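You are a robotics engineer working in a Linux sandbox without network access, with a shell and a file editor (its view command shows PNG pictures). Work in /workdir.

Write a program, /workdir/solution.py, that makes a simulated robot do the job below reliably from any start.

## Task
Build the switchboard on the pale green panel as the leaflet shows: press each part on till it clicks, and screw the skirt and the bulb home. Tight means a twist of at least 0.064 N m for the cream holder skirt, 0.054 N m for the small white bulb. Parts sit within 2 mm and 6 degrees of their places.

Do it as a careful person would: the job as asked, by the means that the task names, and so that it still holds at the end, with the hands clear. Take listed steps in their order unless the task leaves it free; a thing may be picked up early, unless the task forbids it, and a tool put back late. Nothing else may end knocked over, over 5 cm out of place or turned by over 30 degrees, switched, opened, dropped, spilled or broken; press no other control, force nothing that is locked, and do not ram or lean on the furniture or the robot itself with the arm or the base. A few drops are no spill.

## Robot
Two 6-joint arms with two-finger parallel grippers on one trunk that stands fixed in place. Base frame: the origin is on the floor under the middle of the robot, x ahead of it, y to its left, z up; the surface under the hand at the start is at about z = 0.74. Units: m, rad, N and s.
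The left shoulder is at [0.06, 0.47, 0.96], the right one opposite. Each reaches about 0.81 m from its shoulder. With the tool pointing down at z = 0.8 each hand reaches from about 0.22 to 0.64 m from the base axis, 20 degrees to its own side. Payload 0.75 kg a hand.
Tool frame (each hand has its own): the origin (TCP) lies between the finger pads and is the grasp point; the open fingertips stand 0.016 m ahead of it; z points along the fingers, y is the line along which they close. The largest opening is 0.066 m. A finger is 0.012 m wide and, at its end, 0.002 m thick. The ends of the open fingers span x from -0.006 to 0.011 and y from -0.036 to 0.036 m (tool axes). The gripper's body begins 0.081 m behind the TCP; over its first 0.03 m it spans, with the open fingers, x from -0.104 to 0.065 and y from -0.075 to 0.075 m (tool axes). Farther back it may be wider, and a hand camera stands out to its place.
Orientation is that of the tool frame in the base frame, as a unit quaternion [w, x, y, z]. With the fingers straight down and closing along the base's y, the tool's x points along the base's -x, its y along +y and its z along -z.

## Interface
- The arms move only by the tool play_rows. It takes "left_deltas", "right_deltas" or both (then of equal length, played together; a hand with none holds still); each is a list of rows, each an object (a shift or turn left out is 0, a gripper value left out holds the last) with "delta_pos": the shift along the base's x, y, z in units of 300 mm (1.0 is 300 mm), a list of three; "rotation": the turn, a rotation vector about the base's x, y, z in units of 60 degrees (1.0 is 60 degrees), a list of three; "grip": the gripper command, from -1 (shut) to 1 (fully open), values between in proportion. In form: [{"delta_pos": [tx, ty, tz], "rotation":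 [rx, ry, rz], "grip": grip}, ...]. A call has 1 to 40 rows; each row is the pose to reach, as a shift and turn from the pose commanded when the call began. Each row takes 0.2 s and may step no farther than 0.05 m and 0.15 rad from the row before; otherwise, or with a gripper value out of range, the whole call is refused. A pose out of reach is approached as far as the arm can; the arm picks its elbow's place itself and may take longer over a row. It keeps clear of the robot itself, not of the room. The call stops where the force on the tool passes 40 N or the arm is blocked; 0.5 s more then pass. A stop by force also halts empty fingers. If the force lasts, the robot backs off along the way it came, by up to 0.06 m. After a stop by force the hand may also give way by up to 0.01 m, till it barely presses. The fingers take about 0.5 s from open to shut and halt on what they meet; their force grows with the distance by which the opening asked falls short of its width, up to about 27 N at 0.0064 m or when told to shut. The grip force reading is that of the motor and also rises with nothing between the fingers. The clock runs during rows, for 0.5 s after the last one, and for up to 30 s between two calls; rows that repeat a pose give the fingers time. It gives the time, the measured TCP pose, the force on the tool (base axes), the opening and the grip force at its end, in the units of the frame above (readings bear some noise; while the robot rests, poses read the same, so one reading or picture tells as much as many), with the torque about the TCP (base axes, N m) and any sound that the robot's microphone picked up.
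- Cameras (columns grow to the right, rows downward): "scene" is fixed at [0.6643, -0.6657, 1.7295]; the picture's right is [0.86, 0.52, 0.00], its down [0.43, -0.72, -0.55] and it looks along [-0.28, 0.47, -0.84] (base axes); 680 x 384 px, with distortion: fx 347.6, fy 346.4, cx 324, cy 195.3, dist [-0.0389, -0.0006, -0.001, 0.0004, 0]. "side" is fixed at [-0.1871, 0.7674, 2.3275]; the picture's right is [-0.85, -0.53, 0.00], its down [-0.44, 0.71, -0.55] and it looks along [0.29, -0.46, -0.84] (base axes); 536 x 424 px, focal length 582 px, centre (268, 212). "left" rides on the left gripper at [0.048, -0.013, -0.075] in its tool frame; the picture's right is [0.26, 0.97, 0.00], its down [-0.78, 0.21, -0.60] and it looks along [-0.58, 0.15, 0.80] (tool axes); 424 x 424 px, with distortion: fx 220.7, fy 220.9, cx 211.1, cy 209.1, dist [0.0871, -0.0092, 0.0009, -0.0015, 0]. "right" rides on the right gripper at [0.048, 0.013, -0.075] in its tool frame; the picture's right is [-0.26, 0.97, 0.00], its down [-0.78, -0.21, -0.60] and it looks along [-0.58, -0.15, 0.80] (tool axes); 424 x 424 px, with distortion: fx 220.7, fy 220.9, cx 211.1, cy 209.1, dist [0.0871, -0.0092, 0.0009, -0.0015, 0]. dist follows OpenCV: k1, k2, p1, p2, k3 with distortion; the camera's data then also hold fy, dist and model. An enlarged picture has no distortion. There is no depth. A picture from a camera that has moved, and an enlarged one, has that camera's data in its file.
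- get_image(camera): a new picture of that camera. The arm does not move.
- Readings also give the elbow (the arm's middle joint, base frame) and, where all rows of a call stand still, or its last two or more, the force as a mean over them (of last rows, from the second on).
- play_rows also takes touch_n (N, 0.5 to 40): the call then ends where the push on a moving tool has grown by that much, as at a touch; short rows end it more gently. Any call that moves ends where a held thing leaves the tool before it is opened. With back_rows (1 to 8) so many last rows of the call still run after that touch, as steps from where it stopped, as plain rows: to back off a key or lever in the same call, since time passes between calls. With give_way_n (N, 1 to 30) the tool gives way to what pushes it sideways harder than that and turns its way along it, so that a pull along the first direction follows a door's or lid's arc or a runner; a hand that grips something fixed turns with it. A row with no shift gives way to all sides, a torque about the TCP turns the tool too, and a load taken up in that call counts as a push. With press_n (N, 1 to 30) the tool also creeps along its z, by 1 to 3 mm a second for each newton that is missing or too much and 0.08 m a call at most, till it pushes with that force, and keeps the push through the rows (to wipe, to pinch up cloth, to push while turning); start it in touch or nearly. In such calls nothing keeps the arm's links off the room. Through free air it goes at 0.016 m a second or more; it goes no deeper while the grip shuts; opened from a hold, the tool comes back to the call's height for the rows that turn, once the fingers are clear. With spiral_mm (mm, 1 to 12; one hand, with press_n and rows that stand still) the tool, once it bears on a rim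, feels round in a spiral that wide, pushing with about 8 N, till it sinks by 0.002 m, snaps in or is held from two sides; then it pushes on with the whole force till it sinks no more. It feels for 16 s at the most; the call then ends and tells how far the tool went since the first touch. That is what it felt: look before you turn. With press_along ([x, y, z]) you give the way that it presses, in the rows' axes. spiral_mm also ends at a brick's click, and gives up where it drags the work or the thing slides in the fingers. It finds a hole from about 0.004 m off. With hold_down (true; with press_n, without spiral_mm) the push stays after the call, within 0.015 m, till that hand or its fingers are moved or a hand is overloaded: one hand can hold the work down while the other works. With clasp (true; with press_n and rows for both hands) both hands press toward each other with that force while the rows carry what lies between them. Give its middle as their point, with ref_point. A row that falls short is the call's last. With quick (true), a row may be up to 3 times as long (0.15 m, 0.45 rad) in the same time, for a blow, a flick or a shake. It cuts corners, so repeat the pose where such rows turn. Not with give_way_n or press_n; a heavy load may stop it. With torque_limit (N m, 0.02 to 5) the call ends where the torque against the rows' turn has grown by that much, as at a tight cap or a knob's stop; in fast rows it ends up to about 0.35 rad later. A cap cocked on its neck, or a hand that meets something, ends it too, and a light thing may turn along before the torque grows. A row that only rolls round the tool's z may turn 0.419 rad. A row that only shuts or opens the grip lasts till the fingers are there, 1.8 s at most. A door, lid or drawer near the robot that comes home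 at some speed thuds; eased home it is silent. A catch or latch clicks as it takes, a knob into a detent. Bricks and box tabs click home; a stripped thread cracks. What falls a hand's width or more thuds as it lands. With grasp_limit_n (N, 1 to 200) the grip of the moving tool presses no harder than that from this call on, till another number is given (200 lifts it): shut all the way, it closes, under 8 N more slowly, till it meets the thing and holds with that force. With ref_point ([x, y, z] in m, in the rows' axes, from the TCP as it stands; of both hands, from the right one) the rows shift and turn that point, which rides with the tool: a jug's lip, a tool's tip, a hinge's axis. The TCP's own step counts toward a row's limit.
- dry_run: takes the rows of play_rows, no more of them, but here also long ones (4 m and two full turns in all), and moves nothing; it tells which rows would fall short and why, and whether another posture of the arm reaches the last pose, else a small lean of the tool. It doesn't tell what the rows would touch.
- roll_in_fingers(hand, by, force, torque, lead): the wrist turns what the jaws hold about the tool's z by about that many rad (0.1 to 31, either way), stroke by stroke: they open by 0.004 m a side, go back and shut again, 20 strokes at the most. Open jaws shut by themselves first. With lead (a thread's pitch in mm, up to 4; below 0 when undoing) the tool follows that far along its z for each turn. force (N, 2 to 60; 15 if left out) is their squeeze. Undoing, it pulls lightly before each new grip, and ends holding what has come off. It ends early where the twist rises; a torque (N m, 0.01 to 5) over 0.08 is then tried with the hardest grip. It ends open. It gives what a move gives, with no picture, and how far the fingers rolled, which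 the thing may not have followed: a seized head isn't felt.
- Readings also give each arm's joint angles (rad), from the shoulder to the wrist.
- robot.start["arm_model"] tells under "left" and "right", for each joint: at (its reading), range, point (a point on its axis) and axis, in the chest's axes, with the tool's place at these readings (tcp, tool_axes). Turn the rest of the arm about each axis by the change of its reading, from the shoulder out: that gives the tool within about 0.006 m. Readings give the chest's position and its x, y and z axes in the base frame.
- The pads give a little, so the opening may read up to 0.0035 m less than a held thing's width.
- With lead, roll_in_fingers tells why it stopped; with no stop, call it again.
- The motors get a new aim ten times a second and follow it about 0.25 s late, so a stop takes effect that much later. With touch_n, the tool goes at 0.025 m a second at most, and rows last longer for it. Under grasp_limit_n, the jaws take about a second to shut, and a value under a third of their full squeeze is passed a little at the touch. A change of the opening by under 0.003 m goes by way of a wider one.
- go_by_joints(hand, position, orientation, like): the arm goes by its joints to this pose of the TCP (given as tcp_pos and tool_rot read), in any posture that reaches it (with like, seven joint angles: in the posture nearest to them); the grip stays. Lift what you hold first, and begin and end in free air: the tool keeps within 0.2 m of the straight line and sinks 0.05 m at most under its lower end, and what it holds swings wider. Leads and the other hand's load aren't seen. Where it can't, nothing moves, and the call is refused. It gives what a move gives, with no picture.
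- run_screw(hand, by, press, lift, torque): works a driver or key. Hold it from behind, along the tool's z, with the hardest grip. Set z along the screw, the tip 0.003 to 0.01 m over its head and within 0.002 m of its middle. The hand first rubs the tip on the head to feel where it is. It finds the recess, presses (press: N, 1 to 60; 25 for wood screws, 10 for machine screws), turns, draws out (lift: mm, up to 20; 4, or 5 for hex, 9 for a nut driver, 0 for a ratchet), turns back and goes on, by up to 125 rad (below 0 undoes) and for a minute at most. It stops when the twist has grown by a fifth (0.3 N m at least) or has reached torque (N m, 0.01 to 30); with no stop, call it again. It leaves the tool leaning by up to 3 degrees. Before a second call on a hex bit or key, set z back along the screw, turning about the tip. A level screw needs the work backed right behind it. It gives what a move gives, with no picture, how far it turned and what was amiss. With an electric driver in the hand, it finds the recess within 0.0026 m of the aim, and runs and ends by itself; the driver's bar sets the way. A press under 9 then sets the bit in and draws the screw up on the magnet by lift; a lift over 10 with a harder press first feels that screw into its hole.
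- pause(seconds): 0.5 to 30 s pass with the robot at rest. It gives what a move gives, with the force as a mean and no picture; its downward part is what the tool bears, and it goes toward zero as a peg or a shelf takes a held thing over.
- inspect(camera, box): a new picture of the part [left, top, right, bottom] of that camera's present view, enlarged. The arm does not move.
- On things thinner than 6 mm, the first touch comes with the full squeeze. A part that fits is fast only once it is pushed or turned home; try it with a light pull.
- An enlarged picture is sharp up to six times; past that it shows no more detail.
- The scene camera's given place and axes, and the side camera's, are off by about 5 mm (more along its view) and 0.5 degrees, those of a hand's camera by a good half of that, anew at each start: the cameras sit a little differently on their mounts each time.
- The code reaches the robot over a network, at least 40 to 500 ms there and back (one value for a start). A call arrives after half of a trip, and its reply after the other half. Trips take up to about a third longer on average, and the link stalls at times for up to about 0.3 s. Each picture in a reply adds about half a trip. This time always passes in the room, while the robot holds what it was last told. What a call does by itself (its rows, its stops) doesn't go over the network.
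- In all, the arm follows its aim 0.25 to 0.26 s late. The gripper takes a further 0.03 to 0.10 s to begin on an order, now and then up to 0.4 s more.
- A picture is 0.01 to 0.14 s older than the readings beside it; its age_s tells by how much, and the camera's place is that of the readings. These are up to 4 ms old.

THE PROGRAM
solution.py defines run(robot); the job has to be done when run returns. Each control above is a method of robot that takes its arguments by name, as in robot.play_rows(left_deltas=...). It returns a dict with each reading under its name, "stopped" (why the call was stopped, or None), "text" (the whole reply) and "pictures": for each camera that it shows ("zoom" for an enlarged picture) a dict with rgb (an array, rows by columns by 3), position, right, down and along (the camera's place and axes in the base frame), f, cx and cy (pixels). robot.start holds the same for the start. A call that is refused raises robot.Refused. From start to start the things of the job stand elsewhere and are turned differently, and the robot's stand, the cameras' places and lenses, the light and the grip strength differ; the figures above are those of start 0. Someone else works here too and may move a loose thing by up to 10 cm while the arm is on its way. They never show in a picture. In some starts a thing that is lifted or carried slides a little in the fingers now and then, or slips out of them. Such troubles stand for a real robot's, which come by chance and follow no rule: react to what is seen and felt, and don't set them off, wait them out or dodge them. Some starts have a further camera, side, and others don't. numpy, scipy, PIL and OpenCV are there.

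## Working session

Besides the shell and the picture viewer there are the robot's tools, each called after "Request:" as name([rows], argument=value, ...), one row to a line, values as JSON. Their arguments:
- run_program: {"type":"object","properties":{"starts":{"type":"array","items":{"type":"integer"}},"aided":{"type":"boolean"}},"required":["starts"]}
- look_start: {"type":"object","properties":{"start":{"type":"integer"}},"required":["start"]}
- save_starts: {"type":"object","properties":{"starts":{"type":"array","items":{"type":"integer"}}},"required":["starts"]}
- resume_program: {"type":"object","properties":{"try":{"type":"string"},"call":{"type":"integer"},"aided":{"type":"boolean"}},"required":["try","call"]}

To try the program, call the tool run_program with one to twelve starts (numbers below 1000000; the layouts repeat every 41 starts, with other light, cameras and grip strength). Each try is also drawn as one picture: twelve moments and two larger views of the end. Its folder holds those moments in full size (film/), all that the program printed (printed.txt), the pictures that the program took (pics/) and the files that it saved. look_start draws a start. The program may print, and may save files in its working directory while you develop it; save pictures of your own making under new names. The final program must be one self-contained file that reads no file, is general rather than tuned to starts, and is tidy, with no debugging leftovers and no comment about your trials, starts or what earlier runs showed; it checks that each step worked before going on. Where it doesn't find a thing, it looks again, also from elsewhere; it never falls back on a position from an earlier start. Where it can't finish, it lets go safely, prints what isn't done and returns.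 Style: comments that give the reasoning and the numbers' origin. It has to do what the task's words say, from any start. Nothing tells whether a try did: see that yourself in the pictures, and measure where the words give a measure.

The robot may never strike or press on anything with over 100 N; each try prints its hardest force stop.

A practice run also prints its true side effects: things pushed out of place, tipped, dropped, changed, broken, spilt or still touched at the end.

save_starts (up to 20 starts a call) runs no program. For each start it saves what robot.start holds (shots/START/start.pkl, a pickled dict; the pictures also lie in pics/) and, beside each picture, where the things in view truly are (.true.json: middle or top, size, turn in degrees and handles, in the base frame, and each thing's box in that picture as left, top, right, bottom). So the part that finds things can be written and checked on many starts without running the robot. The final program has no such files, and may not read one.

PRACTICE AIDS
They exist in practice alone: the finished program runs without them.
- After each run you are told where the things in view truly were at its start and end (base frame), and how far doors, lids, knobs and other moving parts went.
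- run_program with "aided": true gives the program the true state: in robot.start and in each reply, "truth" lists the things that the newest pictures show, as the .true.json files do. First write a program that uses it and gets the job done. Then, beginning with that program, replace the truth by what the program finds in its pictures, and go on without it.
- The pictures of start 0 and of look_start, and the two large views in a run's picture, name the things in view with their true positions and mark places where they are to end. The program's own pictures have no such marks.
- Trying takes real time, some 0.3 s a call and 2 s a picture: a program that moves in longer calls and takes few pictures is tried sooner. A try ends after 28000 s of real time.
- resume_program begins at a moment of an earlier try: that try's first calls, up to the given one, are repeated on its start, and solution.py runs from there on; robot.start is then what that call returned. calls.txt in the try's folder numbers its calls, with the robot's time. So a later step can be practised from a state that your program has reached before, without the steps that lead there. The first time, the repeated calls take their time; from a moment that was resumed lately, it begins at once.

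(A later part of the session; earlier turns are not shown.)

```bash
cd /workdir; cat src/c_panel.py src/d_shapes.py src/d_table.py
```

```text
# ---------------------------------------------------------------------------------------------
# The panel, and the calibration of the arms on it
# ---------------------------------------------------------------------------------------------

# Panel frame: origin on the top face at the first switch's seat, x away from the robot, y to
# its left. Each seat has a dark dot in its middle; their places come from a bundle adjustment
# of close pictures.
SEATS = {"switch 1": (0, 0), "switch 2": (0, -38), "switch 3": (0, -76), "regulator": (-6, -129),
         "outlet base": (-6, -198), "bush 1": (-45, -19), "bush 2": (-45, -59),
         "breaker": (78, -4), "white base": (78, -52), "brown base": (78, -96),
         "lamp body": (85, -131), "holder": (78, -190)}
DOTS = np.array([(x, y, 0) for x, y in SEATS.values()]) * MM
TABLE_Z, BOARD_Z, PANEL_Z = 0.740, 0.749, 0.763


def find_dots(view):
    """Sub-pixel middles of the dark, elliptic spots that lie on pale green."""
    rgb = view.rgb.astype(np.float32)
    green = cv2.GaussianBlur(rgb[..., 1], (0, 0), 0.6)
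    around = cv2.morphologyEx(green, cv2.MORPH_CLOSE, np.ones((31, 31), np.uint8))
    dark = (green < 0.62 * around).astype(np.uint8)
    count, labels, stats, _ = cv2.connectedComponentsWithStats(dark, connectivity=4)
    found = []
    for k in range(1, count):
        x, y, w, h, area = stats[k]
        if not 10 <= area <= 800 or not view.contains(np.array([[x, y], [x + w, y + h]]), 3).all():
            continue
        window = np.s_[y - 3:y + h + 3, x - 3:x + w + 3]
        spot = (labels[window] == k).astype(np.uint8)
        spread = np.linalg.eigvalsh(np.cov(np.nonzero(spot)) + np.eye(2) / 12)
        if area < 0.93 * 4 * np.pi * np.sqrt(spread.prod()) or spread[1] > 7 * spread[0]:
            continue
        grown = cv2.dilate(spot, np.ones((3, 3), np.uint8))
        ring = cv2.dilate(grown, np.ones((3, 3), np.uint8)) > grown
        red_ring, green_ring, _ = rgb[window][ring].mean(0)
        bright, deep = 0.9 * np.median(green[window][ring]), 1.1 * np.median(green[window][spot > 0])
        if green_ring < 0.97 * red_ring or bright <= deep:
            continue
        weight = np.clip((bright - green[window]) / (bright - deep), 0, 1) * grown
        rows, columns = np.mgrid[window]
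        found.append(np.array([(columns * weight).sum(), (rows * weight).sum()]) / weight.sum())
    return np.array(found).reshape(-1, 2)


def match_dots(view):
    """Which dots the view shows, and at which pixels; None for fewer than six."""
    pixels = find_dots(view)
    if len(pixels) < 6:
        return None
    # An uncalibrated camera sees the panel's plane shifted and a little skewed: try each pair
    # of a spot and a dot as the anchor, then let an affine map take up the skew.
    seen, best = view.on_level(pixels, PANEL_Z)[:, :2], None
    padded = np.c_[seen, np.ones(len(seen))]
    for spot, dot, yaw in itertools.product(seen, DOTS[:, :2], (0, -0.15, 0.15)):
        guess = (seen - spot) @ spin(2, yaw)[:2, :2] + dot
        for tolerance in (9 * MM, 8 * MM, 4 * MM, 2.5 * MM):
            distance = np.linalg.norm(guess[:, None] - DOTS[:, :2], axis=2)
            near, ids = distance.min(1) < tolerance, distance.argmin(1)
            if near.sum() < 5:
                break
            affine = np.linalg.lstsq(padded[near], DOTS[ids[near], :2], rcond=None)[0]
            guess = padded @ affine
        else:
            plain = np.abs(np.linalg.svd(affine[:2])[1] - 1).max() < 0.2
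            if plain and len(set(ids[near])) == near.sum() > (len(best[0]) if best else 5):
                best = ids[near], pixels[near]
    return best


def calibrate(sightings):
    """Fit the arms' errors and the panel's pose to sightings (arm, view, dot ids, pixels).

    Joint offsets, the camera's seat on the hand and a small tilt of each arm's foot explain
    the pictures to about 0.3 mm. Gives the panel's pose and the misfit that remains.
    """
    arms = list({id(s[0]): s[0] for s in sightings}.values())
    origin = np.mean([(v.on_level(px, PANEL_Z) - DOTS[ids]).mean(0) for _, v, ids, px in sightings], 0)
    # Expected sizes of the errors, from the robot's description: joints, mount, foot.
    scale = np.r_[[0.035] * 6, [0.003] * 3, [0.005] * 3, [0.01] * 2, [0.002] * 3]

    def apply(x):
        for arm, errors in zip(arms, x[3:].reshape(len(arms), -1) * scale):
            arm.offsets = errors[:6]
            arm.mount = frame(turn(errors[9:12]), errors[6:9]) @ arm.given_mount
            tilt = turn([*errors[12:14], 0])
            arm.base = frame(tilt, arm.shoulder - tilt @ arm.shoulder + errors[14:])
        return frame(spin(2, 0.1 * x[2]), origin + [0.05 * x[0], 0.05 * x[1], 0])

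    def misfit(x):
        dots, parts = carry(apply(x), DOTS), []
        for arm, view, ids, pixels in sightings:
            view.tool = arm.pose_at(view.read + arm.offsets)
            view.pose = view.tool @ arm.mount
            projected, depth = view.project(dots[ids])
            parts.append(((projected - pixels) * depth[:, None] / view.f).ravel())
        return np.concatenate(parts)

    fit = least_squares(lambda x: np.r_[misfit(x) / (0.5 * MM), x],
                        np.zeros(3 + len(arms) * len(scale)), loss="soft_l1", f_scale=2)
    return apply(fit.x), 1.5 * np.median(np.abs(misfit(fit.x)))
# ---------------------------------------------------------------------------------------------
# Shapes
# ---------------------------------------------------------------------------------------------

def loft(loops):
    """The flat faces (band, face, 4, 3) between loops of corners that are given in mm."""
    low, high = np.array(loops[:-1]) * MM, np.array(loops[1:]) * MM
    return np.stack([low, np.roll(low, -1, 1), np.roll(high, -1, 1), high], 2)


def sweep(rings, at=(0, 0)):
    """Flat faces through a list of rings, from the middle of the underside to that of the top.

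    A ring is (radius, z) or (half length, half width, z) in mm. A word among them names the
    colour of the faces that follow. Gives corners (band, face, 4, 3), colours and roundness.
    """
    loops, colours, rounded = [], [], False
    for ring in rings:
        if isinstance(ring, str):
            colour = ring
            continue
        rounded = len(ring) == 2
        angles = np.arange(24) * np.pi / 12
        outline = (np.c_[np.cos(angles), np.sin(angles)] * 1.004 if rounded
                   else np.array([(1, 1), (-1, 1), (-1, -1), (1, -1)]))
        loops.append(np.c_[outline * np.maximum(ring[:-1], 1e-3) + at, np.full(len(outline), ring[-1])])
        colours.append(colour)
    return loft(loops), colours[1:], rounded


def face_normals(faces):
    """Normals as long as the faces' areas."""
    return np.cross(faces[..., 2, :] - faces[..., 0, :], faces[..., 3, :] - faces[..., 1, :]) / 2


def hidden(points, eye, faces, slack=0.6 * MM):
    """Which points lie behind one of the faces, as seen from the eye."""
    corners, normals = faces - eye, face_normals(faces)
    level = (corners[:, 0] * normals).sum(1)
    corners, normals, level = corners[level < 0], normals[level < 0], level[level < 0]
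    rays = (points - eye) - slack * unit(points - eye)
    behind = rays @ normals.T < level
    for k in range(4):
        behind &= rays @ np.cross(corners[:, k], corners[:, k - 1]).T >= 0
    return behind.any(1)


def spread_directions(count):
    k = np.arange(count) + 0.5
    z, angle = 1 - 2 * k / count, k * np.pi * (3 - 5 ** 0.5)
    return np.c_[np.sqrt(1 - z * z) * np.cos(angle), np.sqrt(1 - z * z) * np.sin(angle), z]


DIRECTIONS = spread_directions(160)


class Shape:
    """A part's surface, sampled along its edges and over its faces. z is up when it is seated."""

    def __init__(self, *sweeps):
        self.rounded = sweeps[0][2]
        self.faces = np.vstack([s[0].reshape(-1, 4, 3) for s in sweeps])
        self.corners = np.unique(self.faces.reshape(-1, 3), axis=0)
        self.low, self.high = self.corners.min(0), self.corners.max(0)
        self.middle = (self.low + self.high) / 2
        self.radius = np.linalg.norm(self.corners - self.middle, axis=1).max()
        self.sweeps = sweeps
        self.sample_edges()

    def sample_edges(self):
        edges = []
        for faces, colours, rounded in self.sweeps:
            normals = unit(face_normals(faces))
            for band, k in np.ndindex(faces.shape[:2]):
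                a, b, _, d = faces[band, k]
                here, beside, below = normals[band, k], normals[band, k - 1], normals[max(band - 1, 0), k]
                # How plainly an edge shows when the faces on both sides are seen: fully where
                # the colour changes, faintly at a crease, not at all on a smooth bend.
                painted = band == 0 or colours[band] != colours[band - 1]
                edges.append((a, b, here, below, 1.0 if painted else 0.4 * (here @ below < 0.85)))
                edges.append((a, d, here, beside, 0.4 * (not rounded and here @ beside < 0.85)))
        samples = []
        for a, b, *rest in edges:
            length = np.linalg.norm(b - a)
            count = int(length / (2.2 * MM) + 0.8)
            samples += [(a + (b - a) * (k + 0.5) / count, unit(b - a), length / count, *rest)
                        for k in range(count)]
        (self.edge_points, self.edge_ways, self.edge_lengths, self.normals_a, self.normals_b,
         self.edge_marks) = map(np.array, zip(*samples))

    def sample_faces(self, count=220):
        """Spots of equal area, and how large each of them looks from each of the DIRECTIONS."""
        colours = np.concatenate([np.repeat(s[1], s[0].shape[1]) for s in self.sweeps])
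        normals = face_normals(self.faces)
        areas = np.linalg.norm(normals, axis=1)
        k = np.arange(count) + 0.5
        place = np.interp(k / count * areas.sum(), np.r_[0, np.cumsum(areas)], np.arange(len(areas) + 1))
        which, u, v = place.astype(int), place[:, None] % 1, (k[:, None] * 0.618034) % 1
        a, b, c, d = np.moveaxis(self.faces[which], 1, 0)
        # Faces narrow toward one side, so the way across is warped to keep the spots even.
        near, far = (np.linalg.norm(e, axis=1, keepdims=True) for e in (b - a, c - d))
        v = v * (near + far) / (near + np.sqrt(near ** 2 + v * (far ** 2 - near ** 2)))
        self.spots = (a + (b - a) * u) * (1 - v) + (d + (c - d) * u) * v
        self.spot_normals, self.spot_colours = unit(normals[which]), colours[which]
        self.spot_sizes = np.array([
            np.maximum(self.spot_normals @ way, 0) * ~hidden(self.spots, way, self.faces, 0.05 * MM)
            for way in DIRECTIONS]) * areas.sum() / count

    def outline(self, eye):
        """The edge samples that show from an eye in the shape's frame, and how plainly."""
        rays = eye - self.edge_points
        front_a, front_b = (rays * self.normals_a).sum(1) > 0, (rays * self.normals_b).sum(1) > 0
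        marks = np.where(front_a != front_b, 1.0, self.edge_marks * front_a)
        ids = np.flatnonzero(marks)
        lifted = self.edge_points[ids] + 0.1 * MM * (self.normals_a[ids] + self.normals_b[ids])
        ids = ids[~hidden(lifted, eye, self.faces)]
        return ids, marks[ids]


class Solid:
    """A box, or an upright cylinder, in the base frame."""

    def __init__(self, pose, low, high, rounded=False):
        low, high = np.array(low, float), np.array(high, float)
        self.pose = pose @ frame(position=(low + high) / 2)
        self.half, self.rounded = (high - low) / 2, rounded

    def distance(self, points):
        """Signed distance of each point from the surface."""
        local = np.abs((points - self.pose[:3, 3]) @ self.pose[:3, :3])
        if self.rounded:
            beyond = np.stack([np.hypot(local[..., 0], local[..., 1]) - self.half[0],
                               local[..., 2] - self.half[2]], -1)
        else:
            beyond = local - self.half
        outside = np.maximum(beyond, 0)
        return np.sqrt(np.einsum("...i,...i", outside, outside)) + np.minimum(beyond.max(-1), 0)


def finger_section(z):
    """A finger's edges in x and its inner and outer face beyond half the opening, in mm.

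    Measured in the other hand's pictures: the fingers are wedges, and their inner faces lean
    so that the tips meet first.
    """
    heights = [-77, -60, -49, -34, 16]
    return (np.interp(z, heights, [-22, -25, -29, -22, -2.5]),
            np.interp(z, heights, [22, 25, 28, 18, 7.5]),
            np.interp(z, heights, [6, 6, 5, 4, 0]), np.interp(z, heights, [28, 28, 27, 25, 1.5]))


def finger_faces(opening, margin=1.5):
    """Both fingers in the tool frame, grown by a margin in mm, as faces that hide things."""
    loops = []
    for z in (-60, -49, -34, 16 + margin):
        left, right, inner, outer = np.array(finger_section(z)) + margin * np.array([-1, 1, -1, 1])
        loops.append([(right, outer, z), (left, outer, z), (left, inner, z), (right, inner, z)])
    one = loft(loops).reshape(-1, 4, 3) + [0, opening / 2, 0]
    return np.vstack([one, one[:, ::-1] * [1, -1, 1]])
# ---------------------------------------------------------------------------------------------
# The parts
# ---------------------------------------------------------------------------------------------

def screw(x, y, z, radius):
    return sweep(["brass", (radius, z + 0.3), (0, z + 0.5)], (x, y))


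def plate(colour, x, y, z, *half):
    return sweep([colour, (*half, z + 0.1), (*np.zeros(len(half)), z + 0.11)], (x, y))


class Kind:
    """A sort of part.

    `folds` tells how many turns about z leave it the same, `band` (half length, half width,
    from z, to z) where the fingers hold it, `blocks` what else takes up room, and `tilts` the
    angles by which it may lie tipped over sideways. All lengths in mm.
    """

    def __init__(self, sweeps, folds, band, blocks, tilts=(90,)):
        self.shape = Shape(*sweeps)
        self.shape.sample_faces()
        self.colour = sweeps[0][1][1]
        self.turns = frame(spin(2, np.arange(folds) * 2 * np.pi / folds))
        self.band, self.blocks = np.array(band) * MM, np.array(blocks) * MM
        self.rests = [np.eye(3)] + [spin(0, tilt * DEG) for tilt in tilts]
        self.stands = True

    def solids(self, pose):
        return [Solid(pose, (-x, -y, low), (x, y, high), self.shape.rounded)
                for x, y, low, high in self.blocks]


def fuse_base(colour):
    return Kind([sweep([colour, (0, 0, 0), (24.9, 11.4, 0), (26.9, 13.4, 2), (26.9, 13.4, 19),
                        (22.9, 9.3, 19), (20.9, 7.3, 17), (20.9, 7.3, 8), (0, 0, 8)]),
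                 screw(24.9, 0, 19, 1.8), screw(-24.9, 0, 19, 1.8)],
                2, (26.9, 13.4, 2, 19), [(26.9, 13.4, 0, 19)], (90, 180))


def fuse_carrier(colour):
    return Kind([sweep([colour, (0, 0, 0), (18.6, 5, 0), (20.6, 7, 2), (20.6, 7, 11), (21.9, 11.4, 11.01),
                        (21.9, 11.4, 24), (19.9, 9.4, 26), (0, 0, 26)])],
                2, (21.9, 11.4, 11, 24), [(20.6, 7, 0, 11), (21.9, 11.4, 11, 26)], (90, 64, 180))


def part_kinds():
    """The parts' shapes, as fitted to close pictures of them. x runs along the long side."""
    sides = (1, -1)
    return {
        "breaker": Kind(
            [sweep(["black", (0, 0, 0), (27.8, 13.8, 0), (29.8, 15.8, 2), (29.8, 15.8, 25.4),
                    (28.3, 14.3, 26.8), (12.9, 12.9, 26.8), (12.9, 12.9, 33), (10.9, 10.9, 35),
                    (3.7, 7.9, 35), "red", (3.7, 7.9, 41.4), (2.7, 6.7, 43), (0, 0, 43)]),
             *(screw(22 * a, 7 * b, 26.8, 2.6) for a in sides for b in sides)],
            2, (29.8, 15.8, 2, 25), [(29.8, 15.8, 0, 27), (13, 13, 27, 43)]),
        "white base": fuse_base("white"), "brown base": fuse_base("brown"),
        "white carrier": fuse_carrier("white"), "brown carrier": fuse_carrier("brown"),
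        "switch": Kind(
            [sweep(["cream", (0, 0, 0), (20.2, 10.1, 0), (21.8, 11.9, 1.8), (21.8, 11.9, 17.3),
                    (20.2, 10.1, 19), (12.8, 6.9, 19), "blue", (12.8, 6.9, 22), (10.9, 4.9, 24), (0, 0, 24)])],
            2, (21.8, 11.9, 2, 17), [(21.8, 11.9, 0, 19), (13, 7, 19, 24)]),
        "bush": Kind(
            [sweep(["black", (0, 0), (5, 0), (7, 1.8), (7, 16), (6, 17), (3.5, 17), (3.5, 3), (0, 3)])],
            24, (6.8, 6.8, 2, 16), [(7, 7, 0, 17)], (90, 180)),
        "regulator": Kind(
            [sweep(["grey", (0, 0, 0), (20.8, 20.8, 0), (22.8, 22.8, 2), (22.8, 22.8, 22.2),
                    (21.6, 21.6, 23.6), (0, 0, 23.6)]),
             sweep(["steel", (3, 23.6), (3, 32), (1, 34), (0, 34)])],
            4, (22.8, 22.8, 2, 22), [(22.8, 22.8, 0, 24), (3, 3, 24, 34)]),
        "lamp body": Kind(
            [sweep(["black", (0, 0), (7, 0), (8.9, 1.8), (8.9, 16.3), (8.4, 17), (5.6, 17),
                    "steel", (5.6, 23), (3.7, 25), (0, 25)])],
            24, (8.9, 8.9, 2, 16.5), [(8.9, 8.9, 0, 17), (5.6, 5.6, 17, 25)]),
        "knob": Kind(
            [sweep(["black", (0, 10), (3.2, 10), (3.2, 2), (5.2, 0), (11.8, 0), (11.8, 14), (10.3, 16.6),
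                    (7.5, 16.6), "steel", (0, 16.6)])],
            24, (12, 12, 0, 14), [(12.3, 12.3, 0, 16.6)], (90, 180)),
        "lens": Kind(
            [sweep(["red", (0, 8), (5.8, 8), (5.8, 2), (7.8, 0), (9, 0), (9, 11), (8.3, 13.9),
                    (5, 16.3), (0, 17)])],
            24, (9, 9, 0, 13), [(9, 9, 0, 17)], (90, 120, 180)),
        "holder": Kind(
            [sweep(["white", (0, 0), (25, 0), (27, 2), (27, 14), (13.8, 14), "brass", (15.7, 16), (15.7, 38.2),
                    (15.4, 38.2), (13.6, 36.1), (13.6, 16), "black", (4, 16), "brass", (0, 16)])],
            24, (15.7, 15.7, 18, 36), [(27, 27, 0, 14), (15.7, 15.7, 14, 38.2)], (113, 180)),
        "outlet base": Kind(
            [sweep(["black", (0, 0, 0), (19.9, 19.9, 0), (21.8, 21.8, 1.9), (21.8, 21.8, 13),
                    (17.8, 17.8, 13), (17.8, 17.8, 18), (15.8, 15.8, 20), (0, 0, 20)]),
             *(plate("brass", 0, 9 * s, 20, 5, 3) for s in sides),
             *(screw(11 * s, 0, 20, 2.5) for s in sides)],
            2, (21.8, 21.8, 2, 13), [(21.8, 21.8, 0, 13), (17.8, 17.8, 13, 20)], (90, 180)),
        "skirt": Kind(
            [sweep(["cream", (18.5, 0), (22.8, 0), (20.9, 24.1), (20, 25), (16.5, 25), (16.5, 2), (18.5, 0)])],
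            24, (22, 22, 5, 20), [(22.4, 22.4, 0, 25)], (94, 180)),
        "cover": Kind(
            [sweep(["white", (0, 0, 7), (18, 18, 7), (18, 18, 2), (20, 20, 0), (21.9, 21.9, 0),
                    (21.9, 21.9, 10.4), (20.4, 20.4, 12), (0, 0, 12)]),
             *(plate("black", 0, 6.4 * s, 12, 4, 1) for s in sides),
             *(plate("black", 0, 9.4 * s, 12, 2.6) for s in sides)],
            2, (21.9, 21.9, 0, 10.5), [(21.9, 21.9, 0, 12)], (90, 180)),
        "bulb": Kind(
            [sweep(["steel", (0, 0), (10, 0), (12.8, 2.1), (12.8, 20.6), "white", (14.7, 27.3), (20.1, 41.3),
                    (22.1, 47.9), (22.4, 54.9), (20.2, 62.1), (15.4, 68.5), (8.6, 72.8), (0, 74.6)])],
            24, (22.5, 22.5, 46, 54.5), [(13, 13, 0, 26), (18, 18, 26, 36), (22.5, 22.5, 36, 64),
                                         (18, 18, 64, 74.6)], (79,)),
    }
```

```bash
cd /workdir; cat src/e_room.py src/f_fit.py src/f_find.py
```

```text
# ---------------------------------------------------------------------------------------------
# Clearances
# ---------------------------------------------------------------------------------------------

def box_points(low, high, spacing):
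    """Points on the faces of a box."""
    axes = [np.linspace(a, b, int(np.ceil((b - a) / spacing)) + 1) for a, b in zip(low, high)]
    points = np.stack(np.meshgrid(*axes, indexing="ij"), -1).reshape(-1, 3)
    return points[((points == low) | (points == high)).any(1)]


def finger_points():
    points = []
    for z in (16, 13, 10, 7, 4, 0, -4, -8, -13, -18, -24, -30, -37, -45, -53, -64):
        left, right, inner, outer = finger_section(z)
        for x in np.linspace(left, right, 3 if z > -10 else 5):
            points += [(x, inner, z), (x, outer, z)]
    return np.array(points) * MM


FINGER = finger_points()
# Rail, motor, the camera housings on either side, and the wrist (tool frame, mm).
HAND_BODY = np.vstack([box_points(low, high, 16) for low, high in (
    ((-22, -75, -100), (22, 75, -77)), ((-39, -25, -135), (29, 25, -85)),
    ((-105, -23, -135), (-58, 23, -91)), ((36, -25, -94), (61, 25, -70)),
    ((-40, -40, -200), (40, 40, -168)))]) * MM


def fingers_at(opening):
    one = FINGER + [0, opening / 2, 0]
    return np.vstack([one, one * [1, -1, 1]])


def hand_at(opening):
    return np.vstack([fingers_at(opening), HAND_BODY])


def clearance(poses, points, solids, enough=0.03):
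    """For each pose, the least distance of the points that it carries from the solids."""
    poses = np.asarray(poses).reshape(-1, 4, 4)
    least = np.full(len(poses), float(enough))
    if not len(poses):
        return least
    # Points are taken in small bunches, and only bunches near a solid are looked at closely.
    _, bunch = np.unique(np.floor(points / 0.045), axis=0, return_inverse=True)
    members = [points[bunch.ravel() == k] for k in range(bunch.max() + 1)]
    middles = np.array([m.mean(0) for m in members])
    radii = np.array([np.linalg.norm(m - c, axis=1).max() for m, c in zip(members, middles)])
    placed = carry(poses, middles)
    for solid in solids:
        near = solid.distance(placed) - radii < least[:, None]
        for k in np.flatnonzero(near.any(0)):
            which = np.flatnonzero(near[:, k])
            closest = solid.distance(carry(poses[which], members[k])).min(1)
            least[which] = np.minimum(least[which], closest)
    return least


def aimed_poses(arm, target, distances, rng, count=2500, widest=55 * DEG):
    """Joint angles from which the hand's camera sees the target just beyond the fingertips.

    Also gives the tool poses and the lines of sight.
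    """
    azimuth, slant = rng.uniform(-np.pi, np.pi, count), widest * rng.uniform(0, 1, count)
    sight_turn = spin(2, azimuth) @ spin(1, -slant) @ spin(2, rng.uniform(-np.pi, np.pi, count))
    # This line of sight, 12 degrees from the fingers' own direction, is free of them.
    rotation = sight_turn @ DOWNWARD @ spin(1, 12 * DEG)
    sight = -sight_turn[..., 2]
    eye = target - sight * rng.uniform(*distances, (count, 1))
    tools = frame(rotation, eye - rotation @ arm.mount[:3, 3])
    q = arm.joints_for(tools)
    good = (arm.room(q) > 0.02) & (np.abs(q[:, 3]) < 1.4)
    return q[good], tools[good], sight[good]


# What stands fixed round the panel: corners in its frame (mm), from pictures laid on that frame.
FIXTURES = {"table": ((-900, -1200, -200), (900, 1200, -23)),
            "board": ((-95, -524, -40), (195, 316, -14)),
            "corner blocks": ((-72, -243, -30), (131, 36, -1)),
            "panel": ((-62, -233, -30), (121, 26, 0)),
            "rims": ((-55, -223, 0), (111, 15, 4.2)),
            "nest 1": ((16, 141, -20), (69, 167, -8)),
            "nest 2": ((16, 208, -20), (69, 234, -8)),
            "cup": ((123, -409, -20), (161, -371, 4.5))}
TABLE_CORNERS = np.array([(-172, -700), (420, 495)]) * MM
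# The robot's stand and the arms' feet, grown by the room that the robot itself keeps from them.
STAND = [Solid(np.eye(4), (-0.4, -0.8, 0), (0.19, 0.8, 0.835)),
         Solid(np.eye(4), (-0.09, 0.32, 0), (0.21, 0.62, 0.86), True),
         Solid(np.eye(4), (-0.09, -0.62, 0), (0.21, -0.32, 0.86), True)]
# The leaflet is an A3 sheet that leans back by 30 degrees behind the board, turned a little.
LEAFLET = Shape(sweep(["white", (0, 0, 0), (0.6, 210, 0), (0.6, 210, 297), (0, 0, 297)]))
# What it hides, with 3 mm to spare and with the prop behind it.
LEAFLET_BLOCK = loft([[(back, 214, z), (-3, 214, z), (-3, -214, z), (back, -214, z)]
                      for back, z in ((0, -4), (150, 85), (2, 301))]).reshape(-1, 4, 3)


def leaflet_pose(panel, yaw=0.0, ahead=254 * MM):
    return panel @ frame(spin(2, yaw) @ spin(1, 30 * DEG), (ahead, -0.087, -0.019))


class Thing:
    """A part that has been seen."""

    def __init__(self, name, kind, pose, quality=1.0):
        self.name, self.kind, self.pose, self.quality = name, kind, pose, quality
        self.seated = self.examined = False

    @property
    def middle(self):
        return carry(self.pose, self.kind.shape.middle[None])[0]

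    @property
    def corners(self):
        return carry(self.pose, self.kind.shape.corners)


class Room:
    """All that is known to stand on the table."""

    def __init__(self, panel):
        self.panel, self.things = panel, []
        # Until it has been measured, the leaflet is taken to stand 30 mm nearer than usual.
        self.leaflet = leaflet_pose(panel, ahead=224 * MM)
        # Until the parts have been found, the room up to the top of a standing bulb is taboo.
        self.unseen = [Solid(np.eye(4), (0, -1, 0), (1, 1, BOARD_Z + 85 * MM))]

    def fixtures(self):
        return {name: Solid(self.panel, np.array(low) * MM, np.array(high) * MM, name == "cup")
                for name, (low, high) in FIXTURES.items()}

    def loose(self):
        return [thing for thing in self.things if not thing.seated]

    def move_panel(self, panel):
        """The board lies loose on the table, so the panel may shift with all that sits on it."""
        for thing in self.things:
            if thing.seated:
                thing.pose = panel @ inverse(self.panel) @ thing.pose
        self.panel = panel

    def solids(self, arm, without=None):
        """What this arm has to keep clear of, the other arm's parking place included."""
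        ys = sorted(-arm.side * np.array([0.4, 0.8]))
        return (list(self.fixtures().values()) + STAND + self.unseen
                + [Solid(np.eye(4), (-0.1, ys[0], 0.93), (0.44, ys[1], 1.5)),
                   Solid(self.leaflet, (-0.001, -0.212, -0.01), (0.1, 0.212, 0.3))]
                + [s for t in self.things if t is not without for s in t.kind.solids(t.pose)])

    def floor(self, points):
        """The height of what bears a part above each of the points."""
        local = (points - self.panel[:3, 3]) @ self.panel[:3, :3] / MM
        heights = np.full(points.shape[:-1], -np.inf)
        for name, (low, high) in FIXTURES.items():
            over = ((local[..., :2] > low[:2]) & (local[..., :2] < high[:2])).all(-1)
            if name in ("table", "board", "panel"):
                heights = np.where(over, np.maximum(heights, high[2]), heights)
        return self.panel[2, 3] + heights * MM

    def screens(self, without=None):
        """The faces of the leaflet and of the seated parts, which hide what is behind them."""
        return np.vstack([carry_faces(self.leaflet, LEAFLET_BLOCK)]
                         + [carry_faces(t.pose, t.kind.shape.faces) for t in self.things
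                            if t.seated and t is not without])
# ---------------------------------------------------------------------------------------------
# Fitting a shape to the edges in pictures
# ---------------------------------------------------------------------------------------------

def slopes(view):
    """The picture's structure tensor, on a scale that gives dark things their contrast too."""
    if not hasattr(view, "tensor"):
        light = cv2.GaussianBlur(np.log(view.rgb.astype(np.float32) + 14), (0, 0), 1.1)
        gx, gy = (cv2.Sobel(light, -1, k, 1 - k) / 8 for k in (1, 0))
        view.tensor = np.dstack([(gx * gx).mean(2), (gx * gy).mean(2), (gy * gy).mean(2)])
    return view.tensor


def match_edges(shape, pose, view, blur, screens):
    """Compare the shape's outline with the picture, looking some `blur` metres to each side.

    Gives for each sample that should show: its point, the direction in which it can be told
    to move, how far the picture's edge lies that way, its weight, and how well it is found.
    """
    ids, marks = shape.outline(carry(inverse(pose), view.eye[None])[0])
    points, ways = carry(pose, shape.edge_points[ids]), shape.edge_ways[ids] @ pose[:3, :3].T
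    pixels, depth = view.project(points)
    keep = view.contains(pixels, 4) & ~hidden(points, view.eye, screens)
    if keep.sum() < 6:
        return None
    points, ways, pixels, depth = points[keep], ways[keep], pixels[keep], depth[keep]
    across = np.cross(unit(points - view.eye), ways)
    weights = marks[keep] * shape.edge_lengths[ids[keep]] * np.linalg.norm(across, axis=1)
    across = unit(across)
    run = unit(view.project(points + 1e-4 * ways)[0] - pixels)
    normal = np.c_[-run[:, 1], run[:, 0]]
    scale = ((view.project(points + 1e-4 * across)[0] - pixels) * normal).sum(1) / 1e-4
    normal, scale = normal * np.sign(scale)[:, None], np.maximum(np.abs(scale), 1)
    width = np.maximum(blur * scale, 0.8)[:, None]
    reach = int(min(2.6 * np.median(width), 60)) + 2
    steps = np.arange(-reach, reach + 1)
    line = (pixels[:, None] + steps[:, None] * normal[:, None]).astype(np.float32)
    xx, xy, yy = np.moveaxis(cv2.remap(slopes(view), line, None, cv2.INTER_LINEAR), -1, 0)
    nx, ny = normal[:, :1], normal[:, 1:]
    power = np.maximum(xx * nx * nx + 2 * xy * nx * ny + yy * ny * ny, 1e-10)
    slope = np.sqrt(power)
    before, here, after = slope[:, :-2], slope[:, 1:-1], slope[:, 2:]
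    offsets = steps[1:-1] + 0.5 * (before - after) / np.minimum(before - 2 * here + after, -1e-6)
    # An edge counts by its slope (0.015 a pixel is thrice the grain) and if it runs the right way.
    strength = ((here >= before) & (here > after)) * here ** 2 / (here ** 2 + 0.015 ** 2)
    strength *= np.minimum(power / (xx + yy + 1e-10), 1)[:, 1:-1] ** 5
    belief = strength * np.exp(-0.5 * (offsets / width) ** 2)
    found = belief.max(1)
    belief *= strength * np.sqrt(here)
    shifts = (belief * offsets).sum(1) / (belief.sum(1) + 1e-9) / scale
    return points, across, shifts, weights, found


def fit(shape, pose, views, doubt, screens=None, blurs=(2.0, 1.5, 1.0, 0.7, 0.5, 0.35, 0.3), prior=None):
    """Move a shape onto the edges in the views; gives its pose and the share of edges found.

    `doubt` is the 6 x 6 covariance (shift of the middle, turn) of the prior pose, which is the
    starting pose unless given. `screens` holds, for each view, the faces that hide things.
    """
    prior = pose if prior is None else prior
    screens = screens or [view.screens for view in views]
    stiffness, share = np.linalg.inv(doubt), 0.0
    # Each camera's own place is uncertain too, so each view may see the shape a little shifted.
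    for view in views:
        view.shift = np.zeros(3)
    for blur in np.array(blurs) * MM:
        middle = carry(pose, shape.middle[None])[0]
        astray = np.r_[middle - carry(prior, shape.middle[None])[0],
                       turn_vector(pose[:3, :3] @ prior[:3, :3].T)]
        matrix, pull, seen, due, terms = stiffness.copy(), -stiffness @ astray, 0.0, 1e-9, []
        for view, screen in zip(views, screens):
            matched = match_edges(shape, shifted(pose, view.shift), view, blur, screen)
            if matched is None:
                continue
            points, across, shifts, weights, found = matched
            seen, due = seen + weights @ found, due + weights.sum()
            rows = np.c_[across, np.cross(points - view.shift - middle, across)]
            # Each 8 mm of edge counts as one measurement, good to about the blur.
            weighted = rows.T * weights * found / (8 * MM) / (0.2 * MM + 0.6 * blur) ** 2
            own, own_pull = weighted @ rows, weighted @ (shifts + across @ view.shift)
            give = np.linalg.inv(own[:3, :3] + np.eye(3) / view.doubt ** 2)
            matrix += own - own[:, :3] @ give @ own[:3]
            pull += own_pull - own[:, :3] @ give @ own_pull[:3]
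            terms.append((view, give @ own_pull[:3], give @ own[:3]))
        step = np.linalg.solve(matrix, pull)
        for view, shift, slope in terms:
            view.shift = shift - slope @ step
        rotation = turn(step[3:])
        pose, share = frame(rotation, middle + step[:3] - rotation @ middle) @ pose, seen / due
    return pose, share
# ---------------------------------------------------------------------------------------------
# Finding parts by their colours
# ---------------------------------------------------------------------------------------------

# Colours as (log green, log red/green, log blue/green), counted from those of the board's wood,
# which takes out exposure and colour cast. Each has its middle on faces that look up, and its
# spread: to the dark side (shade), to the bright side, and in hue.
GROUNDS = {"board": ((0, 0, 0), (0.55, 0.2, 0.05)), "table": ((-0.21, -0.4, 0.15), (0.55, 0.25, 0.06)),
           "panel": ((0.39, -0.24, 0.2), (0.5, 0.12, 0.04)), "cup": ((-0.25, 0.1, -0.05), (0.6, 0.15, 0.05))}
PAINTS = {"black": ((-0.9, -0.14, 0.25), (1.2, 0.3, 0.1)), "white": ((0.45, -0.13, 0.22), (0.5, 0.3, 0.06)),
          "grey": ((0.25, -0.16, 0.26), (0.5, 0.25, 0.06)), "cream": ((0.44, -0.1, 0.14), (0.45, 0.3, 0.05)),
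          "brown": ((-0.6, 0.27, -0.05), (0.7, 0.3, 0.08)), "red": ((-0.9, 1.05, 0.12), (0.9, 0.5, 0.3)),
          "blue": ((-0.05, -0.58, 0.65), (0.6, 0.3, 0.15)), "steel": ((-0.05, -0.12, 0.22), (0.5, 0.5, 0.08)),
          "brass": ((0.2, 0.12, -0.45), (0.7, 0.4, 0.2))}
# Paints that make up one blob, and the main colours of the parts that such a blob may be.
FAMILIES = ((("black", "steel"), ("black",)), (("brown",), ("brown",)), (("red",), ("red",)),
            (("white", "grey", "cream", "blue", "brass"), ("white", "grey", "cream", "steel")))


def likeness(colours, middle, spread):
    off = colours - np.array(middle, np.float32)
    light = off[..., 0] / np.where(off[..., 0] < 0, spread[0], spread[1])
    return np.exp(-0.5 * (light ** 2 + (off[..., 1] ** 2 + off[..., 2] ** 2) / spread[2] ** 2))


def paint_odds(view, room):
    """For each paint a half-size map: 1 where a pixel has it, -1 where not, 0 where unknown."""
    logs = np.log(cv2.resize(view.rgb.astype(np.float32), None, fx=0.5, fy=0.5,
                             interpolation=cv2.INTER_AREA) + 4)
    colours = np.dstack([logs[..., 1], logs[..., 0] - logs[..., 1], logs[..., 2] - logs[..., 1]])
    pixels = np.moveaxis(np.indices(logs.shape[:2])[::-1], 0, -1).reshape(-1, 2) * 2 + 0.5
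    ground = view.on_level(pixels, BOARD_Z)
    local = carry(inverse(room.panel), ground)[:, :2]
    known = ((local > TABLE_CORNERS[0]) & (local < TABLE_CORNERS[1])).all(1)
    known &= ~hidden(ground, view.eye, np.vstack([view.screens, room.screens()]))
    known, near, expected = known.reshape(logs.shape[:2]), {}, np.zeros_like(colours)
    fixtures = room.fixtures()
    for name in ("table", "board", "panel"):
        flat = np.c_[ground[:, :2], np.full(len(ground), fixtures[name].pose[2, 3])]
        beyond = fixtures[name].distance(flat).reshape(known.shape)
        expected[beyond < 0], near[name] = GROUNDS[name][0], beyond < 25 * MM
    near["cup"] = near["board"]
    # The light's own colour is what most of the ground agrees on; it may drift over the picture.
    surplus = colours - expected
    cast = np.median(surplus[known], 0) if known.any() else np.zeros(3, np.float32)
    for reach in (80, 80, 30):
        weight = (likeness(surplus - cast, (0, 0, 0), (0.25, 0.25, 0.06)) * known).astype(np.float32)
        total = cv2.blur(np.dstack([surplus * weight[..., None], weight]), (2 * reach + 1,) * 2)
        cast = (total[..., :3] + 0.02 * cast) / (total[..., 3:] + 0.02)
    colours -= cast
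    bare = np.max([likeness(colours, *GROUNDS[name]) * near[name] for name in GROUNDS], 0) + 0.04
    odds = [0.6 * likeness(colours, *PAINTS[name]) for name in PAINTS]
    return np.array([(paint - bare) / (paint + bare) * known for paint in odds], np.float32)


def paint_gain(shape, poses, views):
    """For each pose, the area (a view) in which the pictures have the shape's paints, less the rest."""
    paints = np.array([list(PAINTS).index(colour) for colour in shape.spot_colours])
    # Sides take on the colour of the ground, so they count half.
    trust = 0.75 + 0.25 * np.clip(2 * poses[:, 2, :3] @ shape.spot_normals.T - 1, -1, 1)
    points, gain = carry(poses, shape.spots), 0.0
    for view in views:
        toward = ((view.eye - poses[:, :3, 3])[:, None] @ poses[:, :3, :3])[:, 0]
        sizes = shape.spot_sizes[(toward @ DIRECTIONS.T).argmax(1)]
        pixels = view.project(points)[0]
        column, row = np.moveaxis((np.clip(pixels, 0, view.size - 1) / 2).astype(int), -1, 0)
        gain = gain + (sizes * trust * view.odds[paints, row, column] * view.contains(pixels)).sum(1)
    return gain / len(views)


def resting(shape, rotations, places, room):
    """Poses with the shape's middle over the places (x, y) and its lowest point on the floor."""
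    heights = (shape.corners - shape.middle) @ rotations[:, 2].T
    middles = np.c_[places, np.zeros(len(places))]
    middles[:, 2] = room.floor(middles) - heights.min(0)
    return frame(rotations, middles - rotations @ shape.middle)


def paint_search(kind, rest, spots, views, room, rng):
    """The best pose by paint for one way of lying, with the middle near one of the spots (x, y)."""
    count = 80 if kind.shape.rounded and rest[2, 2] ** 2 > 0.9 else 260
    # A guess is x, y, yaw, and two small tilts.
    guesses = np.c_[spots[rng.integers(len(spots), size=count)], rng.uniform(-np.pi, np.pi, count),
                    np.zeros((count, 2))]
    for spread in (1, 0.6, 0.35, 0):
        rotations = spin(2, guesses[:, 2]) @ spin(0, guesses[:, 3]) @ spin(1, guesses[:, 4]) @ rest
        poses = resting(kind.shape, rotations, guesses[:, :2], room)
        gains = paint_gain(kind.shape, poses, views) * (1 - 0.3 * (guesses[:, 3:] ** 2).sum(1))
        best = np.argsort(-gains)[:5]
        jitter = rng.normal(size=(60, 5)) * [3 * MM, 3 * MM, 0.2, 0.15, 0.15] * spread
        guesses = np.vstack([guesses[best], np.repeat(guesses[best], 12, 0) + jitter])
    return gains[best[0]], poses[best[0]]


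def lying_doubt(shift, rise, tilt, yaw):
    return np.diag([shift * MM, shift * MM, rise * MM, tilt * DEG, tilt * DEG, yaw * DEG]) ** 2


def refine(kind, pose, views, room, blurs=(2.5, 2, 1.5, 1.2, 1, 0.7, 0.5, 0.4)):
    """Fit a loose part to the edges: flat on its floor, unless a tilted pose fits plainly better."""
    shape, screens = kind.shape, [np.vstack([v.screens, room.screens()]) for v in views]
    free, free_share = fit(shape, pose, views, lying_doubt(5, 4, 14, 15), screens, blurs)
    up = free[2, :3]
    turned = (np.array(kind.rests)[:, None] @ kind.turns[:, :3, :3])[:, :, 2].reshape(-1, 3)
    level = turned[(turned @ up).argmax()]
    if shape.rounded:
        level = np.r_[unit(up[:2]) * np.linalg.norm(level[:2]), level[2]]
    righting = unit(np.cross(level, up)) * angle_between(level, up)
    middle = carry(free, shape.middle[None])[:, :2]
    flat = resting(shape, (free[:3, :3] @ turn(righting))[None], middle, room)[0]
    flat, flat_share = fit(shape, flat, views, lying_doubt(5, 1.2, 0.5, 15), screens, blurs[2:])
    return (free, free_share) if free_share > flat_share + 0.04 else (flat, flat_share)


def views_on(point, views, most=3):
    """Those of the views that show the point, the most central first."""
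    showing = [(np.abs(v.project(point)[0] - v.size / 2).max(), k) for k, v in enumerate(views)
               if v.contains(v.project(point)[0], 4) and not hidden(point[None], v.eye, v.screens)[0]]
    return [views[k] for _, k in sorted(showing)[:most]]


def identify(spots, area, names, views, room, kinds, rng):
    """The thing that best explains a blob whose pixels lie over the spots, or None."""
    tries = []
    for name in names:
        kind = kinds[name]
        if 0.25 * area < kind.shape.spot_sizes.sum(1).max() < 9 * area:
            tries += [(*paint_search(kind, rest, spots, views, room, rng), name) for rest in kind.rests]
    tries.sort(key=lambda entry: -entry[0])
    best, best_score = None, 0
    for gain, pose, name in tries[:7]:
        if gain <= max(0.6 * tries[0][0], 0):
            break
        shape = kinds[name].shape
        pose, share = refine(kinds[name], pose, views, room)
        gain = paint_gain(shape, pose[None], views)[0]
        # Most parts stand upright, which decides between poses that look alike.
        score = gain * share ** 1.5 * (1 + 0.06 * pose[2, 2])
        if score > best_score:
            purity = gain / shape.spot_sizes.sum(1).mean()
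            best, best_score = Thing(name, kinds[name], pose, share * min(purity / 0.4, 1)), score
    return best


def blobs(view, paints):
    """Pixels (of the full picture) of each patch that has one of the paints."""
    odds = view.odds[[list(PAINTS).index(paint) for paint in paints]].max(0)
    mask = (cv2.GaussianBlur(odds, (0, 0), 1.2) > 0.25).astype(np.uint8)
    for contour in cv2.findContours(mask, cv2.RETR_EXTERNAL, cv2.CHAIN_APPROX_SIMPLE)[0]:
        filled = cv2.drawContours(np.zeros_like(mask), [contour], 0, 1, -1)
        yield np.argwhere(filled)[:, ::-1] * 2 + 0.5


def find_things(views, room, kinds, rng, near=None, within=np.inf):
    """The parts in the views that the room doesn't hold yet, optionally only those near a point."""
    patches, found = [], room.loose()
    known = len(found)
    for view in views:
        view.odds = paint_odds(view, room)
        for paints, colours in FAMILIES:
            names = [name for name, kind in kinds.items() if kind.colour in colours]
            patches += [(view, pixels, names) for pixels in blobs(view, paints)]
    # A second round takes up what is left of blobs in which two parts touch.
    for view, pixels, names in sorted(patches, key=lambda patch: -len(patch[1])) * 2:
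        whole = len(pixels)
        for thing in found:
            hull = cv2.convexHull(view.project(thing.corners)[0].astype(np.float32))
            cover = cv2.fillConvexPoly(np.zeros(view.size[::-1], np.uint8), hull.astype(np.int32), 1)
            cover = cv2.dilate(cover, np.ones((7, 7), np.uint8))
            pixels = pixels[cover[pixels[:, 1].astype(int), pixels[:, 0].astype(int)] == 0]
        points = view.on_level(pixels, BOARD_Z + 12 * MM)
        if near is not None:
            points = points[np.linalg.norm((points - near)[:, :2], axis=1) < within]
        if len(points) < max(8, 0.15 * whole):
            continue
        middle = points.mean(0)
        area = len(points) * (2 * np.linalg.norm(middle - view.eye) / view.f) ** 2
        # The smallest part, a bush, shows 150 square mm.
        if area < 60 * MM ** 2:
            continue
        chosen = [view] + [v for v in views_on(middle, views) if v is not view][:2]
        spots = middle + (points - middle) * rng.uniform(0, 1, (len(points), 1))
        spots = spots[:, :2] + rng.normal(size=(len(spots), 2)) * 3 * MM
        thing = identify(spots, area, names, chosen, room, kinds, rng)
        if thing and thing.quality > 0.2 and not any(overlap(thing, other) for other in found):
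            found.append(thing)
    return found[known:]


def overlap(a, b):
    """Whether two things claim the same room."""
    return any(solid.distance(carry(one.pose, one.kind.shape.spots)).min() < -3 * MM
               or solid.distance(one.middle) < 0
               for one, other in ((a, b), (b, a)) for solid in other.kind.solids(other.pose))


def find_leaflet(views, panel):
    """The leaflet's pose from its edges, or None."""
    fits = [fit(LEAFLET, leaflet_pose(panel, yaw * DEG), views, lying_doubt(15, 2, 1.5, 5),
                blurs=(10, 8, 6, 6, 4, 3, 2, 1, 0.7)) for yaw in (-9, -4.5, 0, 4.5, 9)]
    pose, share = max(fits, key=lambda entry: entry[1])
    return pose if share > 0.55 else None
```

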